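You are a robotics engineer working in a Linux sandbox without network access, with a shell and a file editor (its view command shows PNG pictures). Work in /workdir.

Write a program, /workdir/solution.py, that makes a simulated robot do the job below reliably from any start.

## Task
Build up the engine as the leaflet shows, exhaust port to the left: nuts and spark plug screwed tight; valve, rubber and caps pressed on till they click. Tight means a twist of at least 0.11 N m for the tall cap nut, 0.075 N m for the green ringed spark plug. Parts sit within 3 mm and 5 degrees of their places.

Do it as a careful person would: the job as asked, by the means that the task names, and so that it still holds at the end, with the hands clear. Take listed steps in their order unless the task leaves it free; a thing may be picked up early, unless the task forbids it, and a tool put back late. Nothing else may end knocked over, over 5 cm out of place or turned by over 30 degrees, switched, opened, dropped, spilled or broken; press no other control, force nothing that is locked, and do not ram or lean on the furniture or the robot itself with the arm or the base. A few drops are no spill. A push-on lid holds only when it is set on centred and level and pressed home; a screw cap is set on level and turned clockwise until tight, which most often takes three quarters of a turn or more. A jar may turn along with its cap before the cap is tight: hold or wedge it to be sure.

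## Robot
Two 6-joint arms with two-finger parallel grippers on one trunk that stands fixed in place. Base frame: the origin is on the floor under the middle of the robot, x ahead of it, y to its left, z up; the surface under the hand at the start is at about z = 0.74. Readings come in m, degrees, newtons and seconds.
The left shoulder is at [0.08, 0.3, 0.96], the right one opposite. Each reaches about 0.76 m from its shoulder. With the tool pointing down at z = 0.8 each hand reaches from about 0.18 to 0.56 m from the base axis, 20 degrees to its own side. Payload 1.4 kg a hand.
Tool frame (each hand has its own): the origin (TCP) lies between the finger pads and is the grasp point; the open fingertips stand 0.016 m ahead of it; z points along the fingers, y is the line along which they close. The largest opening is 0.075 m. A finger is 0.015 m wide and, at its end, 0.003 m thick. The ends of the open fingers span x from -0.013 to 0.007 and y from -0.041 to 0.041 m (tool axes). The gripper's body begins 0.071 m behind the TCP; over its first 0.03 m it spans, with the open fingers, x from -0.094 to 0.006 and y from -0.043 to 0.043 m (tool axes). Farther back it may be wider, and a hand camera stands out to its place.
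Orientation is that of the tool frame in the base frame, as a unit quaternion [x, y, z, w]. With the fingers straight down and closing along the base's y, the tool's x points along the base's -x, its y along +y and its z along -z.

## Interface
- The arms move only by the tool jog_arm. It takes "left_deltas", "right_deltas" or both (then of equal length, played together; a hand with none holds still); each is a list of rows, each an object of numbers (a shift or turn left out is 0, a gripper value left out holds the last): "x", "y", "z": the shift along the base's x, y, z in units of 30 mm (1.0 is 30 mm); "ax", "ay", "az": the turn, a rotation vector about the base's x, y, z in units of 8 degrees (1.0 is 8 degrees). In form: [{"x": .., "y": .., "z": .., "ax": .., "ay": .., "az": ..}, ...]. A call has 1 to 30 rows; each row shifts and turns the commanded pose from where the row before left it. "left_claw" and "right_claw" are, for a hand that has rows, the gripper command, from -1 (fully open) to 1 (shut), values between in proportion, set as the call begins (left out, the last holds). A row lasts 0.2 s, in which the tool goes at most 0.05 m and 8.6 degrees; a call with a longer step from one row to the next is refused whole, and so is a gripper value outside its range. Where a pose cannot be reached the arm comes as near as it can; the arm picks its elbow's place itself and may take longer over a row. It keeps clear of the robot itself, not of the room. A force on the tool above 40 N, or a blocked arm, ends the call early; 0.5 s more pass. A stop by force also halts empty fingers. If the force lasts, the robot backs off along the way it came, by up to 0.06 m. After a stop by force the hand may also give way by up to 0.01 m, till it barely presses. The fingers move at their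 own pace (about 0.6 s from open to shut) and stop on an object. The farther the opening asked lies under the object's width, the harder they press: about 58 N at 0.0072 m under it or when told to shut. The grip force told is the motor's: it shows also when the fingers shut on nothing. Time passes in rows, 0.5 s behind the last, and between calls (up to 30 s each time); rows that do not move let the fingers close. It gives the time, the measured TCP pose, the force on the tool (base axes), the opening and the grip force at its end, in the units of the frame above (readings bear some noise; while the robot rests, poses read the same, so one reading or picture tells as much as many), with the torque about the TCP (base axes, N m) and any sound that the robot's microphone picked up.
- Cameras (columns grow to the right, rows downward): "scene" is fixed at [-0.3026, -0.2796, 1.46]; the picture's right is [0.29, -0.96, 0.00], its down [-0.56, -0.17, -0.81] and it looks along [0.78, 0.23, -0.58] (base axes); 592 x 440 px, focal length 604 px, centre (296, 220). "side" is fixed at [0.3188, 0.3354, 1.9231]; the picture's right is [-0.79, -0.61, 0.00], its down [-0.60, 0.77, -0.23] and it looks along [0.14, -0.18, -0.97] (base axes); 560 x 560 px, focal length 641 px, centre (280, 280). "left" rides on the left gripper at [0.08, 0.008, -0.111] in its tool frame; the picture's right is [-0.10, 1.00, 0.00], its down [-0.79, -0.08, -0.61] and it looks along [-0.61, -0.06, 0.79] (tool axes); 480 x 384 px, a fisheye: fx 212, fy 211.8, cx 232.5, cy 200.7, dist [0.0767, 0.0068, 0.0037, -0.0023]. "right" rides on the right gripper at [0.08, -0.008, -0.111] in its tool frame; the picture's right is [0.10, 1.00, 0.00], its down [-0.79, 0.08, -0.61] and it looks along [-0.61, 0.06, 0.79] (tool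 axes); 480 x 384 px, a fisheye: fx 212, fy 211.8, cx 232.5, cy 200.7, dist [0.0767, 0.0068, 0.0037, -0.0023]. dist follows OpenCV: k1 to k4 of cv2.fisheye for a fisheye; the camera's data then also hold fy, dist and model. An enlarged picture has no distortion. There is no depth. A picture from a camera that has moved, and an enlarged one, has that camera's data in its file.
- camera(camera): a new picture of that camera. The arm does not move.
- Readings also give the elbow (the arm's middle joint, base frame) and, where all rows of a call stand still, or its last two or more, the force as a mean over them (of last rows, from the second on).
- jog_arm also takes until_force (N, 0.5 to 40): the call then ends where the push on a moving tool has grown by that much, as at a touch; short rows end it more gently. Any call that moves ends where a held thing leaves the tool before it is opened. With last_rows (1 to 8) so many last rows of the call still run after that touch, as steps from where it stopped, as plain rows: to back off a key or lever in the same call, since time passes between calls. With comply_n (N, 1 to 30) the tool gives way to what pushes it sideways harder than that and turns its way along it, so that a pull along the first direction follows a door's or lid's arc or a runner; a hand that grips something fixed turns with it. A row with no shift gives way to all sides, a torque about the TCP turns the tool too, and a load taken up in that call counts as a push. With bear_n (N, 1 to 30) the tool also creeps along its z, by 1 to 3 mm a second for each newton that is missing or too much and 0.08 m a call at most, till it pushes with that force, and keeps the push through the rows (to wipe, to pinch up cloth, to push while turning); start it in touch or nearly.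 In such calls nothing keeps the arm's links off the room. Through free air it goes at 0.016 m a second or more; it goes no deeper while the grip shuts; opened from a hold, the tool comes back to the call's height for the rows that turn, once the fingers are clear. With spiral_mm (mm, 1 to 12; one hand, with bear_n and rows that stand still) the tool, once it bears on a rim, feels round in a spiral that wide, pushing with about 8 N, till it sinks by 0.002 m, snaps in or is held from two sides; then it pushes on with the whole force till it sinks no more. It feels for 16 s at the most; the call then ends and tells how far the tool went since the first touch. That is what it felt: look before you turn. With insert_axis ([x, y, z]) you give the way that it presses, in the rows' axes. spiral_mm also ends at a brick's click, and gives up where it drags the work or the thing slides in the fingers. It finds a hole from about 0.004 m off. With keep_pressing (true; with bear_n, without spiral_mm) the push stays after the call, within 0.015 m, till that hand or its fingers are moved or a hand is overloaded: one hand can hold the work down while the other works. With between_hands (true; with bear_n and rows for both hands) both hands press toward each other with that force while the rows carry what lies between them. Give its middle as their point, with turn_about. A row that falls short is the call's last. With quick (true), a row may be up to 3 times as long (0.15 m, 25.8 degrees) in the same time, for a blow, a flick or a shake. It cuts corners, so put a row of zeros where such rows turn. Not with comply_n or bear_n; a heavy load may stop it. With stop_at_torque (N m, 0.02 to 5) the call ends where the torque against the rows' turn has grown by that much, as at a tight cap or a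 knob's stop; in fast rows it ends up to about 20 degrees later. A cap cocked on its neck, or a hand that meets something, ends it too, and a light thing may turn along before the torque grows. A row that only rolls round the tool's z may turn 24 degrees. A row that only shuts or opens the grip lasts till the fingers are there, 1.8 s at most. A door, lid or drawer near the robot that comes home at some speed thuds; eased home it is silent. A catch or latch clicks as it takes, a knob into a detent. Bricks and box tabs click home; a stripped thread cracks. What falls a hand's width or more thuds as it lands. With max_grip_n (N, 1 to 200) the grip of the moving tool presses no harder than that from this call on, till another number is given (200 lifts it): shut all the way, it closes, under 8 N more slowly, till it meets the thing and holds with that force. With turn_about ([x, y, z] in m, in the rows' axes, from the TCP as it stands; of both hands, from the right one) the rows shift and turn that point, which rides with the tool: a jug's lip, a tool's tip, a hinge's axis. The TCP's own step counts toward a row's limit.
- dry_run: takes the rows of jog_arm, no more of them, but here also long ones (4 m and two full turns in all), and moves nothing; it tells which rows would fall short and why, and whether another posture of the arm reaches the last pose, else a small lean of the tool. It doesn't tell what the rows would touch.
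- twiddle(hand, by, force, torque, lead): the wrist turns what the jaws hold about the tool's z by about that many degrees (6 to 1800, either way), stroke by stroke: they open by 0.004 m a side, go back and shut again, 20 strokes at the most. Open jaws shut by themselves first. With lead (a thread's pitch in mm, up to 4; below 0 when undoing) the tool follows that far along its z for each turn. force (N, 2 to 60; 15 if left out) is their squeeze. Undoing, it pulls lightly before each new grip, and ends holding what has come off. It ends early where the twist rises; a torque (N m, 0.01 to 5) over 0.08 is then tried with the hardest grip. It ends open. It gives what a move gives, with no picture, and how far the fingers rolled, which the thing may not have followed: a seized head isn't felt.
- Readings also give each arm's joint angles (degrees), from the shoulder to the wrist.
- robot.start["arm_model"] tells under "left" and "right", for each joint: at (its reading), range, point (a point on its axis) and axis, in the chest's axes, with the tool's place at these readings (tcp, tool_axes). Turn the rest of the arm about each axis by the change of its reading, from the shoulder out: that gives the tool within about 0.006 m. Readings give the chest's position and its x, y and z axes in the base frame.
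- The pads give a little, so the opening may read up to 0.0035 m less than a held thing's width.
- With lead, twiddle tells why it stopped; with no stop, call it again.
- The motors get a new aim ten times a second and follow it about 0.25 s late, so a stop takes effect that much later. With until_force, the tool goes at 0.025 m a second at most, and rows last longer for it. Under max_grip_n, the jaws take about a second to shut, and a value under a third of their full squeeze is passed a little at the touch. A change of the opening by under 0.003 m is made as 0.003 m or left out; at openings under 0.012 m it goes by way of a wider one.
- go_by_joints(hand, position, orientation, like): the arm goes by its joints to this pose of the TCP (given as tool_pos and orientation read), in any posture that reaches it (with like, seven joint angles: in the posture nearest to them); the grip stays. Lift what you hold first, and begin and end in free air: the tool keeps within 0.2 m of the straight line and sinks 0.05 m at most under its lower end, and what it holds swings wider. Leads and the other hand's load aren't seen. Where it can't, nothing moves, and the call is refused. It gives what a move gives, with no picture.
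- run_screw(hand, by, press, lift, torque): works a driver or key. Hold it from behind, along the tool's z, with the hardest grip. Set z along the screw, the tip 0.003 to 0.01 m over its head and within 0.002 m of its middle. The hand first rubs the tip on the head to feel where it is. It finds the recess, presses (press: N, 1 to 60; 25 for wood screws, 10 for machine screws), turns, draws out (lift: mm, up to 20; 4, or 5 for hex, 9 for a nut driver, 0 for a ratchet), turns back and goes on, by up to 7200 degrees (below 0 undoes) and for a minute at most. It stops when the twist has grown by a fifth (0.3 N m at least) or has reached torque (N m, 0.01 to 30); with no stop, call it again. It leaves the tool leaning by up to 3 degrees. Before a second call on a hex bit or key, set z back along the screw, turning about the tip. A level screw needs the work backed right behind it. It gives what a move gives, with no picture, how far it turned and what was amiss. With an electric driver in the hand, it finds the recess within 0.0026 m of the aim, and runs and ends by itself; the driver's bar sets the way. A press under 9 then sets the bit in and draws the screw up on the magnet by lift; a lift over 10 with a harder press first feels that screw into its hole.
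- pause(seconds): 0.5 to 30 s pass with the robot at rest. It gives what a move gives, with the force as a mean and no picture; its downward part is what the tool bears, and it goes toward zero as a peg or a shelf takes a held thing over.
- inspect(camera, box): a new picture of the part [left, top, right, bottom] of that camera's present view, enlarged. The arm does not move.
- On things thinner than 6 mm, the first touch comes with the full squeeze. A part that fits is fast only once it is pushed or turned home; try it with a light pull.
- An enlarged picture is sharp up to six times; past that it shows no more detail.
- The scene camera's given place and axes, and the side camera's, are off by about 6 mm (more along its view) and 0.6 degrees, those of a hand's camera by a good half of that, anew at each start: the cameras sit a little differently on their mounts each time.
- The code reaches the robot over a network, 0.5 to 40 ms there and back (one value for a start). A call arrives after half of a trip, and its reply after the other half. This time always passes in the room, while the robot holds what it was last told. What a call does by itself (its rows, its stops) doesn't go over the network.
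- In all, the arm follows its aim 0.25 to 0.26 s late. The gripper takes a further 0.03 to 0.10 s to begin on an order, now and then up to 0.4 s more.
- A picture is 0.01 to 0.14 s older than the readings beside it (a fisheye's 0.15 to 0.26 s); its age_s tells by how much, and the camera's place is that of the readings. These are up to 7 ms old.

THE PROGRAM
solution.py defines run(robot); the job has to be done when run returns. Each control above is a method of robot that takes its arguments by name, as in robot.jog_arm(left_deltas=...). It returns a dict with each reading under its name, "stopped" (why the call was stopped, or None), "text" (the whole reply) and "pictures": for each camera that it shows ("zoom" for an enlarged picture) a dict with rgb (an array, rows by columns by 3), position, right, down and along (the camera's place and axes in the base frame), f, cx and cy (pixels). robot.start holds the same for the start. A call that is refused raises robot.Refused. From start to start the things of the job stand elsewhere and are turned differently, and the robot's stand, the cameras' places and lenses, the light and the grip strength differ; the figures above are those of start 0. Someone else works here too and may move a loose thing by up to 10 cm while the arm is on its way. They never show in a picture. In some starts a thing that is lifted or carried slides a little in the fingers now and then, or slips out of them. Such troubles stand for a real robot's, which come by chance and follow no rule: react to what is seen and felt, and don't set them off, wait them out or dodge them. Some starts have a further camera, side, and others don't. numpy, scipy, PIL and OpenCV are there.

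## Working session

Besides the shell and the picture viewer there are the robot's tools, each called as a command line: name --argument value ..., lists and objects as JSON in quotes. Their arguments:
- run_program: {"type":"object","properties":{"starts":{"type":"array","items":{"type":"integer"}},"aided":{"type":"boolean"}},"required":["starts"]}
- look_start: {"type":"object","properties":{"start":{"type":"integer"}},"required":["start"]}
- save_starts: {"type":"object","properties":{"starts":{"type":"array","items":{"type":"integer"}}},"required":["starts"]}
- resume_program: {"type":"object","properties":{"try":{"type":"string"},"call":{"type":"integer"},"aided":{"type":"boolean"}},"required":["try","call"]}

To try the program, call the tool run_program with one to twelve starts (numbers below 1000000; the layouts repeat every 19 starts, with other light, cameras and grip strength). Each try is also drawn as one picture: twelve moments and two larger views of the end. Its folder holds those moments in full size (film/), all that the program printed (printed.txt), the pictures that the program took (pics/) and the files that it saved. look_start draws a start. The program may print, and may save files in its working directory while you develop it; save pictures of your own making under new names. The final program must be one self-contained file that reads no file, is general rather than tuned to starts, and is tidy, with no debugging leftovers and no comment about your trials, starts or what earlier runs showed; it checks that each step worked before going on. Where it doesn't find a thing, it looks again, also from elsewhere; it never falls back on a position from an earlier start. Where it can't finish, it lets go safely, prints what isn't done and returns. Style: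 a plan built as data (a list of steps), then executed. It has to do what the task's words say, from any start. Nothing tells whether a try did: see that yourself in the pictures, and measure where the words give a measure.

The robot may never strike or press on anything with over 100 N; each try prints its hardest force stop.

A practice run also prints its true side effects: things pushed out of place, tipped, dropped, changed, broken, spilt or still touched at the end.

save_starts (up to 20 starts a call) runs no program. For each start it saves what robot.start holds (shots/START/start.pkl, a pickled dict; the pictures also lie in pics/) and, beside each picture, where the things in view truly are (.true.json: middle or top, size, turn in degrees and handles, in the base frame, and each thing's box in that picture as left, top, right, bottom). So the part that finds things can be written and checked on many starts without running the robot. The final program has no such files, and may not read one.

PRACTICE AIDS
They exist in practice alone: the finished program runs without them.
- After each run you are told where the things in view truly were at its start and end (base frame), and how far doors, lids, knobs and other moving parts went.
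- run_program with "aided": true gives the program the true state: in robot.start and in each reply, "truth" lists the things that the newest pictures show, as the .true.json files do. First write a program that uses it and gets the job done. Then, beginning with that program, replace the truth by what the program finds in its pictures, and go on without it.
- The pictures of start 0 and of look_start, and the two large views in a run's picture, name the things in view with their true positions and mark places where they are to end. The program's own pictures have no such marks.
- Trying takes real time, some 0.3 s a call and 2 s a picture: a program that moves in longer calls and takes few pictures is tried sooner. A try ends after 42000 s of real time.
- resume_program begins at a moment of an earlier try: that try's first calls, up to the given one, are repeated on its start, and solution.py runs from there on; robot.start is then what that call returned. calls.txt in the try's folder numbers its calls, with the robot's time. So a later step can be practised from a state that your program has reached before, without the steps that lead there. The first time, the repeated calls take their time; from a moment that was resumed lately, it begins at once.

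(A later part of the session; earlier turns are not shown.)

```bash
cd /workdir; cat src/g_parts.py
```

```text
# ---------------------------------------------------------------- the parts, and how they may be held

def pinch(centre, across, width, reach, leans, cost=0.0):
    """Holds that close along a line through a part (mm), with the fingertips reaching so far past it.

    A lean is the tool's angle from the part's axis; above zero the hand's camera is on the low side."""
    holds = []
    for lean in leans:
        R = stance(heading(across) - math.pi / 2, lean * DEG)
        position = np.array(centre) - R @ [min(2.4 - 0.8 * reach, 0), 0, 16 - reach]
        holds.append((pose(position * MM, R), width * MM, cost))
    return holds


def round_pinch(height, width, reach, cost=0.0, leans=range(-96, 102, 6)):
    return pinch((0, 0, height), Y, width, reach, leans, cost)


def end_pinch(length, reach):
    """Holds on the two ends of a part that lies."""
    middle = Z * length / 2
    return [(about(middle * MM, rot(X * way * math.pi / 2)) @ T, width, cost)
            for T, width, cost in pinch(middle, Y, length, reach, [0], 0.3) for way in (1, -1)]


def disc_pinch(width, depth, leans, cost):
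    """Holds on the rim of a disc, with the fingers' lowest corner so deep under its lower face (mm)."""
    holds = []
    for lean in leans:
        R = stance(0.0, lean * DEG)
        corner = np.array([FINGER_EDGE * np.clip(lean / 15, -1, 1), 0, 16])
        position = -R @ corner
        position[2] = -depth - (np.array([(x, 0, 16) for x in (FINGER_EDGE, -FINGER_EDGE)]) @ R[2]).min()
        holds.append((pose(position * MM, R), width * MM, cost))
    return holds


def fin_pinch(x, width, backs, cost):
    """Holds on fins that run along y, with the fingers' lowest corner so far short of their middle (mm)."""
    return [(shifted(turn(Z, math.pi / 2) @ T, np.array([x, -back, 0]) * MM), width, cost + back / 20)
            for T, width, _ in disc_pinch(width, -14, range(0, 60, 6), 0) for back in backs]


def wall_pinch(bore, outside, top, depth, sides, leans):
    """Holds with one finger in a bore and one outside, their lowest corner so deep under the top (mm)."""
    holds = []
    blade = np.vstack([[(FINGER_EDGE, 0, -59), (FINGER_EDGE, 0, 16)], np.c_[FINGER[:, 1], 0 * FINGER[:, 1], FINGER[:, 0]]])
    for side, way, lean in itertools.product(sides, (1, -1), leans):
        out = compass(side * DEG)
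        R = stance(heading(way * out) - math.pi / 2, lean * DEG)
        along, z = blade @ R.T @ np.cross(out, Z), blade @ R[2]
        low = z.argmin()
        rim = z[low] + depth
        ends = [np.interp(rim, z[part], along[part]) for part in (slice(low, None, -1), slice(low, None))]
        inner = math.sqrt(bore ** 2 - ((ends[0] - ends[1]) / 2) ** 2)
        position = out * (inner + outside) / 2 - np.cross(out, Z) * np.mean(ends) + Z * (top - rim)
        holds.append((pose(position * MM, R), (outside - inner) * MM, abs(lean - 20) / 60))
    return holds


def tipped(shape, tilt, spin=0.0):
    """The pose of a shape that is spun, then tipped over by so many degrees, and set down on the origin."""
    R = rot(Y * tilt * DEG) @ rot(Z * spin * DEG)
    return pose([*-(R @ shape.middle)[:2], -(shape.corners @ R[2]).min()], R)


MARGINS = (7 * MM, 4.5 * MM, 3 * MM)


class Sort:
    """A sort of thing: its shape, how many turns about z leave it the same (0 if round), and its colours.

    It may lie in each of its rests (tilt and spin), or lean on something at one of its slants. With a lift,
    it may lie that much higher, on something that it hides. After each of its twin turns it looks much the same."""

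    def __init__(self, name, shape, order, hues, count=1, rests=((0, 0),), slants=(), lift=0.0, twins=()):
        self.name, self.shape, self.order, self.hues, self.count, self.lift = name, shape, order, hues, count, lift
        self.rests = [tipped(shape, *rest) for rest in rests]
        self.twins = [about(shape.middle * Z, rot(np.array(twin) * DEG)) for twin in twins]
        self.slants = [tipped(shape, tilt, 30) for tilt in slants]

    def turned(self, rest, step):
        order = self.order if abs(rest[2, 2]) > 0.99 else 1
        return [turn(Z, yaw) @ rest for yaw in (np.arange(0, 2 * math.pi / order - 0.01, step) if order else [0.0])]


class Kind(Sort):
    """A sort of part. Its frame has z up as it sits in the engine, and the origin at its lower end.

    Its carries are holds that serve to move it about, but not to fit it."""

    def __init__(self, name, shape, order, hues, holds, grip, weight=0.0, carries=(), **more):
        super().__init__(name, shape, order, hues, **more)
        self.grip, self.weight = grip, weight
        self.spins = poses_of(np.zeros(3), turns(2, np.arange(order or 24) * 2 * math.pi / (order or 24)))
        self.holds, self.widths, self.costs = (np.array(column) for column in zip(*holds, *carries))
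        self.fitting = len(holds)
        balls = hand_balls(self.widths.min() + 2 * MARGINS[-1])
        ways = np.array([rot(X * a) @ (x, 0, z) for a in (-0.5, -0.1, 0.1, 0.5) for x, z in polygon(1.0, 72)])
        self.extremes = balls[np.unique((ways @ balls[:, :3].T + balls[:, 3]).argmax(1))]


ANY_LEAN, ALL_ROUND, STEEP = range(-96, 102, 6), range(-176, 181, 8), range(-24, 66, 6)

GREY, YELLOW, WOOD = ["grey"], ["yellow", "wood"], ["wood"]
SLANTS = (66, 78, 102, 114, 126)
QUARTERS, FLIP = [90 * Z, 180 * Z, 270 * Z], [180 * X]

BLOCK = Sort("block", block_shape(), 1, WOOD, twins=QUARTERS)
BOARD = Sort("board", board_shape(), 1, WOOD, twins=[180 * Z])
RACK = Sort("rack", rack_shape(), 2, WOOD)
LEAFLET = Sort("leaflet", leaflet_shape(), 1, GREY)

OIL_CAP = Kind("oil cap", oil_cap_shape(), 0, YELLOW, round_pinch(17, 26, 5, 0, ALL_ROUND) + end_pinch(24.2, 3), 40,
               rests=[(0, 0), (180, 0), (90, 0)], slants=(60,), twins=FLIP)
VALVE = Kind("valve", valve_shape(), 2, GREY,
             pinch((0, 0, 30.5), Y, 48, 4, ANY_LEAN) + pinch((0, 0, 30.5), X, 44, 4, ANY_LEAN, 0.3)
             + [hold for a in range(0, 180, 15) for hold in pinch((0, 0, 41), compass(a * DEG), 26, 3, STEEP, 0.5)],
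             40, rests=[(0, 0), (52.4, 0), (72.9, 90), (180, 0)], twins=[90 * Z])
RUBBER = Kind("rubber", rubber_shape(), 0, GREY, round_pinch(21, 36.7, 7) + round_pinch(15, 36.7, 3, 0.5, ALL_ROUND), 30,
              rests=[(0, 0), (180, 0), (90, 0)], twins=FLIP)
DOWEL = Kind("dowel", dowel_shape(), 0, GREY, round_pinch(10.5, 10, 4.5) + round_pinch(10, 10, 2, 0.6, ALL_ROUND)
             + end_pinch(16, 2), 40,
             count=2, rests=[(0, 0), (90, 0)])
BASE_GASKET = Kind("base gasket", gasket_shape(86, 26.6, 5.4, "green"), 4, ["green"],
                   wall_pinch(26.6, 43, 0.75, 5.5, [0], STEEP), 20, lift=0.014)
BARREL = Kind("barrel", barrel_shape(True), 1, GREY, wall_pinch(21.2, 47, 74, 13, [0, 90, 180, 270], STEEP), 200, 6.3,
              twins=QUARTERS)
HEAD_GASKET = Kind("head gasket", gasket_shape(80, 22, 4, "copper"), 4, ["copper"],
                   wall_pinch(22, 40, 0.75, 5.5, [0], STEEP), 20, lift=0.014)
HEAD = Kind("head", head_shape(), 2, GREY, pinch((0, 0, 27), X, 33.2, 9, STEEP), 200, 3.0, twins=[90 * Z],
            carries=fin_pinch(0, 33.2, (15, 27, 35, 41), 0))
WASHER = Kind("washer", washer_shape(), 0, YELLOW, disc_pinch(16, 3.5, STEEP, 0) + disc_pinch(16, 1.5, STEEP, 0.4)
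              + disc_pinch(16, -0.4, STEEP, 1.2), 40, count=4)
NUT = Kind("nut", nut_shape(), 0, GREY, round_pinch(19, 15, 3) + round_pinch(13, 15, 2.5, 0.5, ALL_ROUND)
           + round_pinch(6, 15, 2.5, 0.8, ALL_ROUND) + end_pinch(26, 2), 40,
           count=4, rests=[(0, 0), (90, 30)], slants=SLANTS, twins=FLIP)
PLUG = Kind("plug", plug_shape(), 0, GREY, round_pinch(46, 12, 4) + round_pinch(56, 12, 3, 0.6, ALL_ROUND)
            + round_pinch(24.5, 23, 3, 0.6, ALL_ROUND), 200,
            rests=[(90, 30), (98, 30)], slants=(0, 20, 40, *SLANTS))
PLUG_CAP = Kind("plug cap", plug_cap_shape(), 0, ["scarlet", "red"], round_pinch(27, 21, 5) + round_pinch(18, 21, 3, 0.5, ALL_ROUND)
                + end_pinch(46, 3), 40,
                rests=[(0, 0), (90, 0)], slants=SLANTS, twins=FLIP)

BARE_BARREL, PORT = barrel_shape(False), port_shape(Shape(1.5))

Thread = collections.namedtuple("Thread", "height opening grip twist")
THREADS = {NUT: Thread(21, 0.024, 22, 0.11), PLUG: Thread(48, 0.024, 30, 0.075)}
PRESS_OPENINGS = {VALVE: 0.019, RUBBER: 0.028}
STRADDLE = 0.016
ATTEMPTS = 6


class Part(Body):
    fuzz = 0.8

    def __init__(self, kind, T):
        super().__init__(kind.name, kind.shape, T)
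        self.kind, self.fitted, self.shunned = kind, False, 0.0

    def place(self, T):
        self.T = T.copy() if self.parent is None else inv(self.parent.world()) @ T

    def over(self, T):
        """A pose for it, but spun as it is now if it is round."""
        return T if self.kind.order else pose(T[:3, 3], swing(self.world()[:3, 2], T[:3, 2]) @ self.world()[:3, :3])

    def spun_to(self, T):
        """Its pose in its parent's frame, but spun like another such pose if it is round."""
        return self.T if self.kind.order else pose(self.T[:3, 3], swing(T[:3, 2], self.T[:3, 2]) @ T[:3, :3])

    def spun(self, motions):
        """These motions, and for a six-sided part also those that spin it."""
        T = self.world()
        spins = (0, 15, 30, 45) if self.kind in (NUT, PLUG) else (0,)
        return [motion @ about(T[:3, 3], rot(T[:3, 2] * a * DEG)) for motion in motions for a in spins]

    def hand_over(self, parent):
        self.T = self.world() if parent is None else inv(parent.world()) @ self.world()
        self.parent = parent


# ---------------------------------------------------------------- planning a move

HOVER = 0.035
REGRASP_COST = 2.5


def exit_way(T):
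    """The most upward way in the plane of the fingers."""
    return unit(Z - T[..., 2:3, 1] * T[..., :3, 1])


def strain(q, room):
    """How awkward these postures are."""
    cost = 2 * np.exp(-np.maximum(room, 0) / (8 * DEG)) + 0.1 * (q[:, 5] / 1.5) ** 2 + 0.15 * (q[:, 4] - math.pi / 2) ** 2
    return np.where(room > 2 * DEG, cost, np.inf)


STRAIGHT = np.eye(4)[None]
ASKEW = np.array([about(0.012 * Z, rot(np.array([a, 0, b]) * DEG)) for a in range(-45, 46, 15) for b in range(-30, 31, 15)])


class Station:
    """The ways in which one arm can hold a part at one pose, and what each costs.

    With skews, the fingers may close askew, so that the part has to turn to them. If the arm has the part
    already, that hold is the only one."""

    def __init__(self, arm, part, T, rise=HOVER, taking=True, extra=None, skews=STRAIGHT):
        self.arm, self.part, self.kind, self.T, self.taking = arm, part, part.kind, T, taking
        kind = part.kind
        holds, self.widths, costs, self.leeway = kind.holds, kind.widths, kind.costs + part.shunned, 0.0
        if arm.load is part:
            holds, self.widths, costs, self.leeway = inv(part.T)[None], [arm.opening + MM], np.zeros(1), 1.5 * MM
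        self.poses = (T @ kind.spins[:, None] @ holds[:, None, None] @ skews).reshape(len(holds), -1, 4, 4)
        self.skews = np.tile(skews, (len(kind.spins), 1, 1))
        self.askew = np.linalg.norm(rotvec(self.skews[:, :3, :3]), axis=1)
        self.rise = rise * exit_way(self.poses)
        self.costs, self.openings = np.full(self.poses.shape[:2], np.inf), np.zeros(self.poses.shape[:2])
        low = (self.poses[..., 2, :3] @ kind.extremes[:, :3].T - kind.extremes[:, 3]).min(-1)
        low += self.poses[..., 2, 3] - TABLE + self.leeway
        able = (low > 0) & (np.abs(self.poses[..., 2, 1]) < 0.6)
        able[len(holds) if taking else kind.fitting:] = False
        poses = self.poses[able]
        q, room = arm.linkage.readings(poses)
        room = np.minimum(room, arm.linkage.readings(poses_of(poses[:, :3, 3] + self.rise[able], poses[:, :3, :3]))[1])
        self.costs[able] = (strain(q, room) + np.exp(-low[able] / (1.5 * MM)) + 6 * poses[:, 2, 1] ** 2
                            + (0 if extra is None else extra(arm, poses)))
        self.costs += costs[:, None] / 2 + self.askew / (12 * DEG)

    def screen(self):
        """Rule out at once the holds in which the hand is plainly inside something."""
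        for hold, width in enumerate(self.widths):
            able = np.flatnonzero(np.isfinite(self.costs[hold]))
            balls = hand_balls(width + 2 * MARGINS[-1])
            balls = carried(self.poses[hold, able], np.vstack([balls[:-len(PALM_BALLS):5], balls[-len(PALM_BALLS):]]))
            self.costs[hold, able[self.arm.room.touching(balls, [self.part])]] = np.inf
        return self

    def check(self, hold, spin):
        """Add what the things round about cost."""
        T, best, askew = self.poses[hold, spin], np.inf, self.askew[spin] > 0
        path = self.arm.linkage.readings(np.array([shifted(T, k * self.rise[hold, spin]) for k in (0, 0.3, 1)]))[0]
        shut = self.arm.room.clearance(carried(T, hand_balls(self.widths[hold])), [self.part], table=False)
        for margin in (11 * MM,) * int(askew) + MARGINS if self.taking else MARGINS[-1:]:
            opening = min(self.widths[hold] + 2 * margin, MOST_OPEN)
            balls = carried(T, hand_balls(opening))
            least = min(shut, self.arm.clearance(path, opening, [] if askew else [self.part], table=False)) + self.leeway
            if least > 0 and (balls[:, 2] - balls[:, 3]).min() + self.leeway > TABLE:
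                cost = 2 * math.exp(-least / (2.5 * MM)) + self.taking * max(MARGINS[0] - margin, 0) * 120
                if cost < best:
                    best, self.openings[hold, spin] = cost, opening
            if least > 6 * MM or least < -9 * MM:
                break
        self.costs[hold, spin] += best
        self.openings[hold, spin] = max(self.openings[hold, spin], MM)

    def confirm(self, hold):
        """Check the best spin for a hold against the things round about. Tells whether it already was."""
        spin = int(self.costs[hold].argmin())
        known = self.openings[hold, spin] > 0
        if not known:
            self.check(hold, spin)
        return known

    def best(self):
        """How the part that the arm has is best spun here; None if it cannot be brought here."""
        while self.costs.min() < np.inf:
            if self.confirm(0):
                return self.kind.spins[self.costs.argmin()]
        return None


def best_touch(arms, poses, costs, opening, skip, rise=HOVER):
    """The arm and the pose, out of these, that are the best for reaching something with the empty hand."""
    options = []
    for arm in arms:
        q, room = arm.linkage.readings(poses)
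        above, more = arm.linkage.readings(poses_of(poses[:, :3, 3] + rise * exit_way(poses), poses[:, :3, :3]))
        cost = costs + strain(q, np.minimum(room, more))
        options += [(cost[k], arm, poses[k], np.linspace(q[k], above[k], 3)) for k in np.flatnonzero(cost < np.inf)]
    best = np.inf, None, None
    for cost, arm, T, path in sorted(options, key=lambda option: option[0]):
        if cost > best[0]:
            break
        least = arm.clearance(path, opening, skip)
        if least > 0.3 * MM and cost + 2 * math.exp(-least / (2.5 * MM)) < best[0]:
            best = cost + 2 * math.exp(-least / (2.5 * MM)), arm, T
    return best[1:]


class Move:
    """One arm's way to take a part at one station and to put it down at another."""

    def __init__(self, source, target, hold):
        self.arm, self.final, self.hold, self.width = source.arm, not target.taking, hold, source.widths[hold]
        first, second = (int(station.costs[hold].argmin()) for station in (source, target))
        self.grasp, self.skew = inv(source.T) @ source.poses[hold, first], source.skews[first]
        self.opening = source.openings[hold, first]
        self.goal = target.poses[hold, second] @ inv(self.grasp @ inv(self.skew))


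def free_spots(room, arms, part):
    """Places on the bench where a part may be put down: some for each arm, and some for both."""
    grid = np.array(list(itertools.product(*(np.arange(a + 0.04, b - 0.04, 0.012) for a, b in zip(*BENCH)))))
    points = apply(room.engine.T, level(grid, 0))
    free = np.min([points @ wall[:3] + wall[3] for wall in room.walls] + [grid[:, 1] - BENCH[0][1] - 0.01], axis=0)
    for body in room.bodies:
        if body is not part:
            hull = ConvexHull(apply(body.world(), body.shape.corners)[:, :2]).equations
            free = np.minimum(free, (points[:, :2] @ hull[:, :2].T + hull[:, 2]).max(1))
    free -= part.shape.radius * 0.8
    reaches = [np.linalg.norm((points - arm.linkage.foot)[:, :2], axis=1) for arm in arms]
    unfit, spots = (free < 0.006) | (points[:, 0] < 0.2 + part.shape.radius), []
    for reach in [np.max(reaches, 0), *reaches] * 5:
        worth = np.where(unfit | (reach > 0.66), -np.inf, np.minimum(free, 0.04) / 0.04 - ((reach - 0.42) / 0.17) ** 2)
        if worth.max() > -np.inf:
            spots.append((points[worth.argmax()], free[worth.argmax()]))
            unfit |= np.linalg.norm(points - spots[-1][0], axis=1) < 0.045
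    return spots


def stopovers(room, arms, part):
    """Poses in which a part may rest between two holds, each with its cost."""
    for spot, free in free_spots(room, arms, part):
        for rest in part.kind.rests:
            for T in part.kind.turned(rest, 30 * DEG):
                yield shifted(T, spot), REGRASP_COST + 2 * math.exp(-free / 0.015)


def way_down(arm):
    """The pose in which an arm best sets its load on the bench, however it holds it."""
    part, balls, options = arm.load, hand_balls(arm.opening + 2 * MARGINS[-1]), []
    ups = np.vstack([(rest @ part.kind.spins)[:, 2, :3] for rest in part.kind.rests])
    for spot, free in free_spots(arm.room, [arm], part)[:6]:
        yaw, pitch, roll = (a.ravel() * DEG for a in np.meshgrid(range(-90, 91, 30), range(-30, 91, 8), range(-180, 180, 15)))
        T = poses_of(np.zeros(3), stance(heading(spot - arm.linkage.foot) + yaw, pitch, roll))
        load = T @ part.T
        lowest = (load[:, 2, :3] @ part.shape.corners.T).min(1) + load[:, 2, 3]
        fall = np.maximum(lowest - (T[:, 2, :3] @ balls[:, :3].T - balls[:, 3]).min(1), 0)
        T[:, :3, 3] = spot - (load @ np.r_[part.shape.middle, 1])[:, :3] * [1, 1, 0] + np.outer(fall - lowest, Z)
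        tilt = np.arccos(np.minimum(load[:, 2, :3] @ ups.T, 1).max(1))
        cost = strain(*arm.linkage.readings(T)) + tilt / (8 * DEG) + fall / (3 * MM) + 2 * math.exp(-free / 0.015)
        options += [(cost[k], T[k]) for k in np.argsort(cost)[:60] if cost[k] < np.inf]
    for _, T in sorted(options, key=lambda option: option[0]):
        path, room = arm.linkage.readings(np.array([T, shifted(T, HOVER * Z)]))
        if room.min() > 2 * DEG and arm.clearance(path, arm.opening + 0.012, [part], table=False) > 2 * MM:
            return T @ part.T
    raise Trouble(f"there is no room to put the {part.name} down")


def cheapest_way(stations, tolls, goals, most):
    """The cheapest chain of moves from the first station of an arm to its goal, and its cost."""
    costs = np.array([[station.costs.min(1) for station in row] for row in stations])
    while True:
        rested, layers, ends = np.r_[0, np.full(len(tolls) - 1, np.inf)], [], []
        for _ in range(most):
            taken = rested[:, None] + costs
            put = (taken.min(1)[:, None] + costs).transpose(1, 0, 2).reshape(len(tolls), -1)
            ends.append(taken.min(1) + [goal.costs.min(1) for goal in goals])
            layers.append((taken.argmin(1), put.argmin(1)))
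            rested = put.min(1) + tolls
        if np.min(ends) == np.inf:
            return [], np.inf
        last, side, hold = np.unravel_index(np.argmin(ends), np.shape(ends))
        target, chain, sure = goals[side], [], True
        for layer in range(last, -1, -1):
            node = layers[layer][0][side, hold]
            chain.insert(0, (stations[side][node], target, hold))
            sure &= stations[side][node].confirm(hold) & target.confirm(hold)
            costs[side, node, hold] = stations[side][node].costs[hold].min()
            if target in stations[side]:
                costs[side, stations[side].index(target), hold] = target.costs[hold].min()
            if layer:
                side, hold = divmod(layers[layer - 1][1][node], costs.shape[2])
                target = stations[side][node]
        if sure:
            return [Move(*link) for link in chain], float(np.min(ends))


def plan_moves(arms, part, goals):
    """The moves that bring a part to a goal: at once if that is easy, else by putting it down on the way."""
    stations = [[Station(arm, part, part.T).screen()] for arm in arms]
    moves, cost = cheapest_way(stations, [np.inf], goals, 1)
    if cost > REGRASP_COST + 1.5:
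        stops = list(stopovers(arms[0].room, arms, part))
        tolls = [np.inf] + [toll for _, toll in stops]
        for arm, row in zip(arms, stations):
            row += [Station(arm, part, T) for T, _ in stops]
        moves, cost = cheapest_way(stations, tolls, goals, 4)
        if cost > 2 * REGRASP_COST + 3:
            for arm, row in zip(arms, stations):
                row[0] = Station(arm, part, part.T, skews=ASKEW).screen()
            moves, cost = cheapest_way(stations, tolls, goals, 4)
    return moves, cost


def plan_aside(arms, part):
    """The move that takes a part to a free spot, or None."""
    stations = [[Station(arm, part, part.T).screen()] for arm in arms]
    ways = [(toll, *cheapest_way(stations, [np.inf], [Station(arm, part, T) for arm in arms], 1))
            for T, toll in stopovers(arms[0].room, arms, part) if norm(T[:3, 3] - part.T[:3, 3]) > 0.06]
    moves = min(ways, key=lambda way: way[0] + way[2], default=(0, [], 0))[1]
    return moves[0] if moves else None
```

```bash
cd /workdir; cat src/c_vision.py; ls runs | tail -20; df -h /workdir | tail -1
```

```text
# ---------------------------------------------------------------- fitting shapes to pictures

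class Frame:
    """A pose within a parent frame, with what is known of it before a fit."""

    fuzz = 0.05  # by how many pixels its outline may seem too large or too small

    def __init__(self, T, parent=None, shape=None):
        self.T, self.parent, self.shape = T.copy(), parent, shape
        self.prior, self.info, self.spread = self.T, np.zeros((6, 6)), np.zeros((6, 6))

    def world(self):
        return self.T if self.parent is None else self.parent.world() @ self.T

    def chain(self):
        return [self] + ([] if self.parent is None else self.parent.chain())

    def doubt(self, shift, turn_by, axes=None):
        """Take the pose as known to these standard deviations, along its own axes or the given ones."""
        sigma = np.r_[np.broadcast_to(shift, 3), np.broadcast_to(turn_by, 3)]
        R = np.eye(3) if axes is None else axes.T @ self.world()[:3, :3]
        both = np.kron(np.eye(2), R)
        self.prior, self.info = self.T.copy(), both.T @ np.diag(sigma ** -2.0) @ both
        return self


class View:
    """A pinhole picture, taken from a frame whose axes are right, down and along."""

    def __init__(self, picture, frame):
        self.rgb, self.frame = picture["rgb"], frame
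        self.f, self.centre = float(picture["f"]), np.array([picture["cx"], picture["cy"]]) - 0.5
        self.size = np.array(self.rgb.shape[1::-1])
        self.soft = cv2.GaussianBlur(self.rgb.astype(np.float32), (0, 0), 0.7)
        self.maps, self.covers = {}, []

    def eye(self):
        return self.frame.world()[:3, 3]

    def project(self, points):
        p = apply(inv(self.frame.world()), points)
        return p[..., :2] / np.maximum(p[..., 2:], 1e-3) * self.f + self.centre

    def inside(self, pixels, border=3):
        return np.all((pixels >= border) & (pixels < self.size - 1 - border), axis=-1)

    def ray(self, pixels):
        flat = (np.asarray(pixels, float) - self.centre) / self.f
        return unit(np.concatenate([flat, np.ones_like(flat[..., :1])], -1)) @ self.frame.world()[:3, :3].T

    def on_level(self, pixels, z):
        ray = self.ray(pixels)
        return self.eye() + ray * (z - self.eye()[2]) / np.minimum(ray[..., 2:], -1e-3)

    def pixel_size(self, point):
        return float(apply(inv(self.frame.world()), point)[2]) / self.f

    def normals(self, points, along):
        """Pixels of edge points, the normals there, and how squarely each edge is seen."""
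        pixels = self.project(points)
        step = self.project(points + along * 1e-4) - pixels
        square = np.linalg.norm(np.cross(unit(points - self.eye()), along), axis=1)
        return pixels, unit(step) @ np.array([[0.0, 1], [-1, 0]]), square

    def steps(self, pixels, normals, reach):
        """The offsets and strengths of colour steps along each normal."""
        offsets = np.arange(-reach - 2, reach + 3, dtype=np.float32)
        profile = 0
        for side in (-1.2, 0, 1.2):
            centre = pixels + side * normals[:, ::-1] * [1, -1]
            grid = (centre[:, None] + offsets[None, :, None] * normals[:, None]).astype(np.float32)
            profile = profile + cv2.remap(self.soft, grid, None, cv2.INTER_LINEAR,
                                          borderMode=cv2.BORDER_REPLICATE) / 3
        change = np.linalg.norm(profile[:, 2:] - profile[:, :-2], axis=2)
        before, peak, after = change[:, :-2], change[:, 1:-1], change[:, 2:]
        is_peak = (peak > before) & (peak >= after)
        exact = offsets[2:-2] + 0.5 * (after - before) / np.maximum(2 * peak - before - after, 1e-3) * is_peak
        contrast = np.maximum(peak - 2.5, 0) / (profile[:, 2:-2].mean(2) + 40)
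        strength = is_peak * contrast / (contrast + 0.06)
        best = np.argsort(-strength, axis=1)[:, :6]
        return np.take_along_axis(exact, best, 1), np.take_along_axis(strength, best, 1)

    def edge_maps(self, shrink):
        """How strongly an edge of each of eight directions lies at or next to each pixel."""
        if shrink not in self.maps:
            small = cv2.resize(self.soft, None, fx=1 / shrink, fy=1 / shrink, interpolation=cv2.INTER_AREA)
            gx, gy = (cv2.Sobel(small, cv2.CV_32F, k, 1 - k) / 4 for k in (1, 0))
            xx, xy, yy = (np.einsum("ijk,ijk->ij", a, b) for a, b in ((gx, gx), (gx, gy), (gy, gy)))
            contrast = np.maximum(np.sqrt(xx + yy) - 3, 0) / (small.mean(2) + 40)
            strength = contrast / (contrast + 0.1) / (xx + yy + 1e-3) ** 3
            maps = []
            for c, s in polygon(1.0, 16)[:8].astype(np.float32):
                response = strength * (c * c * xx + 2 * c * s * xy + s * s * yy) ** 3
                maps.append(cv2.GaussianBlur(response, (0, 0), 0.7))
            self.maps[shrink] = maps
        return self.maps[shrink]


def unhidden(eye, points, covers, owner=None):
    """Which of the points the covering bodies leave in sight."""
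    seen = np.ones(len(points), bool)
    for body in covers:
        if not seen.any():
            break
        back = inv(body.world())
        grow = -0.25 * MM if body is owner else getattr(body, "halo", -0.25 * MM)
        seen[seen] = ~body.shape.hides(apply(back, eye), apply(back, points[seen]), grow)
    return seen


def past_balls(eye, points, balls):
    """Which of the points these balls (rows of x, y, z and radius) leave in sight."""
    rays, ways = unit(points - eye)[:, None], balls[:, :3] - eye
    along = np.maximum(np.sum(rays * ways, -1, keepdims=True), 0)
    return np.all(np.linalg.norm(ways - along * rays, axis=-1) > 1.3 * balls[:, 3], axis=1)


def visible(view, body, covers, most, border=4):
    """The edge points of a body that a view shows: their numbers, points and directions in its frame."""
    T = body.world()
    points, along, exists = body.shape.outline(apply(inv(T), view.eye()))
    pixels, _, square = view.normals(apply(T, points), along @ T[:3, :3].T)
    keep = np.flatnonzero(exists & view.inside(pixels, border) & (square > 0.3))
    keep = keep[thinned(len(keep), 3 * most)]
    covers = [body] + [c for c in dict.fromkeys(view.covers + list(covers)) if c is not body]
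    keep = keep[unhidden(view.eye(), apply(T, points[keep]), covers, body)]
    keep = keep[thinned(len(keep), most)]
    return keep, points[keep], along[keep]


def thinned(count, most):
    return np.sort(np.argsort(np.arange(count) * 0.618034 % 1)[:most])


class Trace:
    """The edges of one body in one view, with the colour steps found near them."""

    def __init__(self, view, body, covers, reach, most):
        self.view, self.body = view, body
        self.numbers, self.points, along = visible(view, body, covers, most)
        T = body.world()
        self.pixels, self.normals, _ = view.normals(apply(T, self.points), along @ T[:3, :3].T)
        self.offsets = self.strengths = np.zeros((0, 1))
        self.swell, self.outward, self.reach = 0.0, np.zeros(0), 4
        if len(self.points):
            grain = view.pixel_size(apply(T, self.points.mean(0)))
            self.reach = int(np.clip(reach / max(grain, 1e-5), 4, 36))
            self.offsets, self.strengths = view.steps(self.pixels, self.normals, self.reach)
            spokes = self.pixels - self.pixels.mean(0)
            self.outward = np.sum(spokes * self.normals, 1) / (np.linalg.norm(spokes, axis=1).mean() + 1)

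    def match(self, sigma):
        """The distance from each edge point to its likeliest step, and the belief in that step."""
        moved = np.sum((self.view.project(apply(self.body.world(), self.points)) - self.pixels) * self.normals, 1)
        errors = self.offsets - (moved + self.swell * self.outward)[:, None]
        belief = self.strengths * np.exp(-0.5 * (errors / sigma) ** 2)
        best = belief.argmax(1)[:, None]
        return np.take_along_axis(errors, best, 1)[:, 0], np.take_along_axis(belief, best, 1)[:, 0]

    def pull(self):
        """The world points, and how a shift of each moves its pixel along the normal."""
        world = apply(self.body.world(), self.points)
        camera = self.view.frame.world()
        p = apply(inv(camera), world)
        slope = np.c_[self.normals, -np.sum(self.normals * p[:, :2], 1) / p[:, 2]] * self.view.f / p[:, 2:]
        return world, slope @ camera[:3, :3].T

    def jacobian(self, free):
        world, slope = self.pull()
        J = np.zeros((len(world), 6 * len(free)))
        for k, frame in enumerate(free):
            sign = (frame in self.body.chain()) - (frame in self.view.frame.chain())
            if sign:
                T = frame.world()
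                J[:, 6 * k:6 * k + 6] = sign * np.c_[slope @ T[:3, :3], np.cross(world - T[:3, 3], slope) @ T[:3, :3]]
        return J


def fit(pairs, free, covers=(), reach=2.5 * MM, most=350):
    """Move the free frames till each (view, body) pair's edges lie on colour steps.

    Gives for each pair the share of its edge points that found a step, and how many there were."""
    size = 6 * len(free)
    for span, finest, shares in ((reach, 1.6, np.linspace(1, 0, 6)), (0, 0.8, (0.6, 0.4, 0.2, 0, 0))):
        traces = [Trace(view, body, covers, span, most) for view, body in pairs]
        for share in shares:
            total = np.diag(np.r_[np.zeros(size), [trace.body.fuzz ** -2 for trace in traces]])
            push = -total @ np.r_[np.zeros(size), [trace.swell for trace in traces]]
            for trace, column in zip(traces, np.eye(len(traces))):
                if len(trace.points):
                    sigma = finest * (0.6 * trace.reach / finest) ** share
                    errors, belief = trace.match(sigma)
                    weight = belief / (belief + 0.25) / max(sigma, 1.0) ** 2 / (1 + len(errors) / 150)
                    J = np.hstack([trace.jacobian(free), np.outer(trace.outward, column)])
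                    total += J.T @ (J * weight[:, None])
                    push += J.T @ (weight * errors)
            for k, frame in enumerate(free):
                own = slice(6 * k, 6 * k + 6)
                total[own, own] += frame.info
                push[own] -= frame.info @ between(frame.prior, frame.T)
            step = np.linalg.solve(total, push)
            for k, frame in enumerate(free):
                frame.T = nudge(frame.T, step[6 * k:6 * k + 6])
            for trace, change in zip(traces, step[size:]):
                trace.swell += change
    spread = np.linalg.inv(total)
    for k, frame in enumerate(free):
        frame.spread = spread[6 * k:6 * k + 6, 6 * k:6 * k + 6]
    return [(float(np.mean(np.minimum(t.match(1.2)[1] / 0.5, 1))) if len(t.points) else 0.0, len(t.points))
            for t in traces]


def gather(layers, pixels, reach):
    """The mean of each pixel's layer round that pixel, for every shift up to reach."""
    total = np.zeros((2 * reach + 1,) * 2, np.float32)
    for layer, (u, v) in zip(layers, np.round(pixels).astype(int).tolist()):
        top, left = max(v - reach, 0), max(u - reach, 0)
        patch = layer[top:max(v + reach + 1, 0), left:max(u + reach + 1, 0)]
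        top, left = top - v + reach, left - u + reach
        total[top:top + patch.shape[0], left:left + patch.shape[1]] += patch
    return total / max(len(pixels), 1)


def edge_scores(view, pixels, normals, shrink, reach):
    maps = view.edge_maps(shrink)
    direction = np.round(np.arctan2(normals[:, 1], normals[:, 0]) * 8 / math.pi).astype(int) % 8
    return gather([maps[d] for d in direction], (pixels + 0.5) / shrink - 0.5, reach)


def best_shift(scores, shrink):
    v, u = np.unravel_index(scores.argmax(), scores.shape)
    return float(scores[v, u]), (np.array([u, v]) - len(scores) // 2) * float(shrink)


def guesses(view, body, covers, motions, reach, shrink, keep=1, most=160):
    """Try world motions of a body, each with every small shift in the picture.

    Gives the best ones: the score, the motion, and the turn about the eye that makes the shift."""
    found, T = [], body.world()
    _, points, along = visible(view, body, covers, most, border=-reach * shrink // 2)
    if len(points) < 8:
        return [(0.0, np.eye(4), np.eye(4))]
    for motion in motions:
        world = apply(motion @ T, points)
        pixels, normals, _ = view.normals(world, along @ (motion @ T)[:3, :3].T)
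        score, shift = best_shift(edge_scores(view, pixels, normals, shrink, reach), shrink)
        middle = pixels.mean(0)
        found.append((score, motion, about(view.eye(), swing(view.ray(middle), view.ray(middle + shift)))))
    return sorted(found, key=lambda item: -item[0])[:keep]


def refind(view, body, covers, motions, slack, shift, turn_by, axes):
    """Fit a body that may be off by some slack, or by one of the motions. Gives its match and its edge count.

    Shift and turn_by are the doubts along the axes."""
    start, centre, results = body.T.copy(), body.centre(), []
    pixels = slack / view.pixel_size(centre)
    shrink = max(2, round(pixels / 20))
    for _, motion, glance in guesses(view, body, covers, motions, max(round(pixels / shrink), 2), shrink, keep=2):
        ray, way = unit(apply(glance @ motion, centre) - view.eye()), centre - view.eye()
        far = np.sum((way @ axes) * (ray @ axes) / np.square(shift)) / np.sum(np.square(ray @ axes / shift))
        body.T = start
        move_frame(body, shifted(motion, view.eye() + far * ray - apply(motion, centre)))
        fit([(view, body)], [body.doubt(shift, turn_by, axes)], covers, reach=2 * MM + body.shape.radius / 20)
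        results.append((fit([(view, body)], [body], covers, MM)[0], body.T.copy()))
    result, body.T = max(results, key=lambda item: item[0][0])
    return result


def move_frame(frame, motion):
    """Move a frame by a motion given in base axes."""
    frame.T = frame.T @ inv(frame.world()) @ motion @ frame.world()


049_start13
049_start14
049_start15
049_start16
049_start17
049_start18
050_start12
051_start0
052_start0
053_start3
054_start3
055_start0
056_start9
057_start9
058_start9
059_start9
060_start0
060_start9
061_start9
062_start9
/dev/vda        252G  4.3G   77G   6% /
```

View /workdir/start0/pics/000_scene.png

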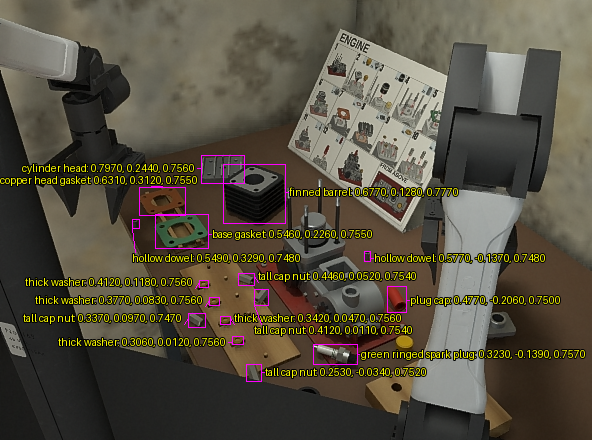

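```bash
cd /workdir; rm -rf bak/src_ctx7; cp -r src bak/src_ctx7; cat dev/sub.py; cat src/b_shapes.py | sed -n 1,263p
```

```text
def sub(path,a,b,n=1):
    path='/workdir/'+path;s=open(path).read();assert s.count(a)>=1,(path,a);open(path,'w').write(s.replace(a,b) if n==0 else s.replace(a,b,n))
def cut(path,a,b,new):
    path='/workdir/'+path;s=open(path).read();i=s.index(a);j=s.index(b,i+1) if b else len(s);open(path,'w').write(s[:i]+new+s[j:])
# ---------------------------------------------------------------- the things (mm)

STUDS = [(29, 29), (-29, -29), (29, -29), (-29, 29)]
DECK, STUD_TOP = 92.0, 184.2


def engine_shape():
    s = Shape(2.5)
    s.plank(269.5, 149.3, 0, 5.6, "red", at(55.1))
    for x, y in itertools.product((-69, 179.2), (-64, 64)):
        s.prism(polygon(5.5, 6), 5.6, 10.1, "grey", at(x, y), loops=(1,), uprights=False)
    s.slab(86.2, 86.2, 12, 84, DECK, "grey", loops=(1,))
    s.box((-39, -39, 10), (39, 39, 84), "grey")
    s.ring(26.6, DECK)
    for x, y in STUDS:
        s.lathe([(3.2, DECK), (3.2, 167.7)], "black", at(x, y), rings=(1,))
        s.lathe([(3.35, 167.7), (3.35, STUD_TOP)], "grey", at(x, y), rings=(1,))
    for x, y in STUDS[:2]:
        s.ring(5.65, DECK, at(x, y))
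    s.lathe([(21.1, 96), (21.1, 130.5), (19.6, 132.2)], "grey", rings=(1, 2))
    for z in (128, 126.4, 124.4, 122.7):
        s.ring(21.1, z)
    s.slab(48, 52.1, 6, 72, 86.2, "grey", at(86), loops=())
    s.loop(rounded(48, 52.1, 6), 88, at(86))
    s.loop(rounded(28.4, 36.5, 0), 88, at(86))
    s.loop(rounded(26.8, 34.8, 0), 87, at(86))
    s.lathe([(13.45, 78), (13.45, 86.2)], "grey", at(140, -12), rings=())
    s.ring(13.45, 88, at(140, -12))
    s.ring(8.15, 87.7, at(140, -12))
    s.lathe([(34.3, -32.3), (34.3, 32.3)], "grey", at(124.1, 0, 45.7, Y))
    s.lathe([(34.9, 43.4), (34.9, 51.9), (29, 58)], "black", at(0, 0, 42.9, -Y))
    s.solid(np.vstack([level(polygon(22, 12), z) for z in (32, 50)]), "black", at(124.1, 0, 45.7, -Y))
    s.box((0, -31, 10), (130, 31, 72), "grey")
    s.box((-40, -39, 10), (100, -31, 62), "grey")
    s.solid(np.vstack([level(polygon(33, 12), z) for z in (32, 41)]), "grey", at(124.1, 0, 45.7, -Y))
    for x in (-49, 167):
        s.box((x - 14, -34, 6), (x + 14, 24, 36), "grey")
    return s.finish()


def stud_tips_shape():
    s = Shape(0.8)
    for x, y in STUDS:
        s.lathe([(3.35, 170), (3.35, STUD_TOP)], "grey", at(x, y), rings=(1,))
    return s.finish()


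def hexagon(across):
    return polygon(across / math.sqrt(3), 6)


def oil_cap_shape():
    s = Shape(1.0)
    s.lathe([(6.8, 0), (8, 1.2), (8, 10.2)], "yellow")
    s.ring(8.05, 6.3)
    s.ring(8.05, 3.7)
    s.lathe([(13, 10.2), (13, 22.2), (11, 24.2)], "yellow")
    return s.finish()


def valve_shape():
    s = Shape(1.5)
    tip, neck = level(rounded(4, 32, 0), 0), level(rounded(26, 34, 0), 22)
    s.solid(np.vstack([tip, neck, neck + 4 * Z]), "black")
    s.loop(tip[:, :2], 0)
    for low, high in zip(tip, neck):
        s.line(low, high)
    s.slab(44, 48, 6, 26, 34, "grey")
    s.lathe([(13, 34), (13, 43), (12, 44)], "grey")
    s.ring(8.9, 44)
    return s.finish()


def rubber_shape():
    s = Shape(1.2)
    s.lathe([(18, 0), (18, 29), (17, 30)], "black")
    s.lathe([(18.35, 18), (18.35, 25.2)], "grey")
    s.ring(13.3, 30)
    s.ring(14, 0)
    return s.finish()


def dowel_shape():
    s = Shape(0.8)
    s.lathe([(4.3, 0), (5, 0.5), (5, 15.5), (4.3, 16)], "grey")
    s.ring(3.65, 0)
    s.ring(3.65, 16)
    return s.finish()


def gasket_shape(width, bore, hole, colour):
    s = Shape(2.0)
    s.slab(width, width, 12, 0, 1.5, colour)
    for z in (0, 1.5):
        s.ring(bore, z)
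        for x, y in STUDS:
            s.ring(hole, z, at(x, y))
    s.bore = bore
    return s.finish()


def port_shape(s):
    s.lathe([(15, 38), (15, 68)], "grey", at(0, 0, 38, -X), rings=(1,))
    s.ring(11.4, 68, at(0, 0, 38, -X))
    return s.finish()


def barrel_shape(with_port):
    s = Shape(2.5)
    s.lathe([(25.5, 0), (25.5, 10)], "black", rings=(0,))
    for z in np.linspace(10, 71, 7):
        s.slab(94, 94, 12, z, z + 3, "black")
    s.slab(76, 76, 12, 10, 73, "black", loops=())
    s.prism(rounded(76, 76, 12), 73, 74.1, "grey", loops=(1,), uprights=False)
    s.ring(21.2, 74.1)
    for x, y in STUDS:
        s.ring(5.25, 74.1, at(x, y))
    s.bore = 21.2
    return port_shape(s) if with_port else s.finish()


def head_shape():
    s = Shape(2.0)
    s.slab(94, 94, 12, 0, 12, "grey")
    s.ring(7.6, 12)
    for x, y in STUDS:
        s.ring(4.4, 12, at(x, y))
    sideways = pose(matrix=np.c_[Y, Z, X])
    for side in (1, -1):
        for x, end, top in ((15.1, 46, 14.7), (43, 40, 12.9)):
            outline = np.array([(-end, 12), (end, 12), (end, 18.7), (top, 32), (-top, 32), (-end, 18.7)])
            s.prism(outline, side * x - 1.5, side * x + 1.5, "grey", sideways)
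        s.prism(np.array([(17, 12), (46, 12), (46, 18.7), (17, 30.6)]) * [side, 1], -1.5, 1.5, "grey", sideways)
    return s.finish()


def washer_shape():
    s = Shape(0.8)
    s.lathe([(8, 0), (8, 2.5)], "yellow")
    s.ring(3.9, 0)
    s.ring(3.9, 2.5)
    return s.finish()


def nut_shape():
    s = Shape(0.8)
    s.prism(hexagon(13), 0, 24.8, "grey")
    s.solid(np.vstack([level(hexagon(13), 24.8), level(hexagon(11), 26)]), "grey")
    s.loop(hexagon(11), 26)
    s.ring(4.4, 0)
    return s.finish()


def plug_shape():
    s = Shape(1.0)
    s.lathe([(5.5, 0), (6.8, 1), (6.8, 12)], "black", rings=(0, 2))
    s.lathe([(10, 12), (10, 20)], "grey")
    s.prism(hexagon(20.6), 20, 29.2, "grey")
    s.lathe([(6, 29.2), (6, 60.4), (5, 61.9)], "grey")
    s.lathe([(3, 61.9), (3, 69.3)], "grey")
    for z in (33.9, 35, 36.4, 37.5):
        s.ring(6.05, z)
    return s.finish()


def plug_cap_shape():
    s = Shape(1.0)
    s.lathe([(10.5, 0), (10.5, 36), (7, 46)], "scarlet", rings=(0, 2))
    s.ring(7.8, 0)
    return s.finish()


WASHER_RIBS = [(x, -27) for x in (-75, -25, 25, 75)]
PEGS = [(x, 15) for x in (-75, -25, 25, 75)] + [(-120, 0), (120, 0)]


def board_shape():
    s = Shape(2.5)
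    s.plank(279.5, 99.5, 0, 8, "wood")
    for x, y in PEGS:
        s.lathe([(3, 8), (3, 14)], "wood", at(x, y))
    for x, y in WASHER_RIBS:
        s.plank(6, 24, 8, 15, "wood", at(x, y))
    return s.finish()


def rack_shape():
    s = Shape(2.5)
    s.plank(220, 60, 0, 4, "wood")
    for y in (-18, 18):
        s.plank(220, 8, 4, 14, "wood", at(0, y))
    return s.finish()


def block_shape():
    s = Shape(3.0)
    s.plank(140, 140, 0, 28, "wood")
    s.loop(rounded(27.8, 35.8, 0), 28, at(0, 35))
    s.ring(7.45, 28, at(-45, -35))
    s.ring(8.45, 28, at(45, -35))
    return s.finish()


def leaflet_shape():
    s = Shape(6.0)
    face = pose((0, 0, 6.5), rot(X * 60 * DEG)) @ at(0, 150)
    s.prism(rounded(420, 300, 0), -3, 0, "paper", face, loops=(1,), uprights=False)
    s.solid([(x, y, z) for x in (-210, 210) for y, z in ((3, 0), (185, 0), (185, 10), (130, 220))], "paper")
    return s.finish()


# Along a finger: z, the x of its sloping edge, and the y of its inner and outer faces.
FINGER = np.array([(16, -5.5, -0.1, 2.8), (-10.8, -29.7, 0.7, 7.5), (-28, -45.5, 1.8, 14.7), (-40, -62, 2.6, 19.7),
                   (-46, -77, 3.0, 22.2), (-50, -96, 3.0, 24), (-59, -96, 3.0, 25)])
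FINGER_EDGE = 5.5


def finger_shape(side):
    s = Shape(2.0)
    cuts = np.array([[(FINGER_EDGE, side * outer, z), (FINGER_EDGE, side * inner, z), (x, side * inner, z),
                      (x, side * min(outer, 15), z)] for z, x, inner, outer in FINGER])
    for k in range(len(cuts) - 1):
        s.solid(np.vstack(cuts[k:k + 2]), "black")
        for a, b in zip(cuts[k, :3], cuts[k + 1, :3]):
            if k < 3:
                s.line(a, b)
    s.line(cuts[0, 0], cuts[0, 1])
    s.line(cuts[0, 1], cuts[0, 2])
    s.box((-96, -side * 30, -68), (6, side * 25, -59), "black")
    return s.finish()


def palm_shape():
    s = Shape(3.0)
    s.box((-95, -44, -86), (6, 44, -66), "black")
    s.solid(np.vstack([level(polygon(32, 12), z) for z in (-86, -200)]), "black", at(-43.5))
    return s.finish()


def camera_shape():
    s = Shape(3.0)
    s.box((-20, -12, -132), (100, 12, -112), "black")
    return s.finish()


def finger_balls():
    """Balls (x, y, z, radius) that cover the finger on the +y side; they are finest at the tip."""
    balls = []
    for z in (16, 13, 10, 6, 2, -3, -9, -16, -24, -33, -42, -50, -60):
        far, inner, outer = (np.interp(-z, -FINGER[:, 0], FINGER[:, k]) for k in (1, 2, 3))
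        radius = min((outer - inner) / 2, (16 - z) / 8)
        for x in np.linspace(FINGER_EDGE - radius, far + radius, 2 + round((FINGER_EDGE - far) / (4 + 2 * radius))):
            balls += [(x, y, z, radius) for y in {round(inner + radius, 1), round(outer - radius, 1)}]
    return np.array(balls) * MM


FINGER_BALLS = finger_balls()
PALM_BALLS = np.array([(x, y, -74, 14) for x in (-84, -64, -44, -24, -4) for y in (-32, -11, 11, 32)]
                      + [(-43.5, 0, z, 32) for z in (-100, -125, -150, -175)] + [(-80, 0, -95, 18)]
                      + [(x, 0, -124, 10) for x in (0, 18, 36, 54, 70)] + [(88, 0, -121, 21)]) * MM
FINGERS, PALM, CAMERA = {side: finger_shape(side) for side in (1, -1)}, palm_shape(), camera_shape()
```

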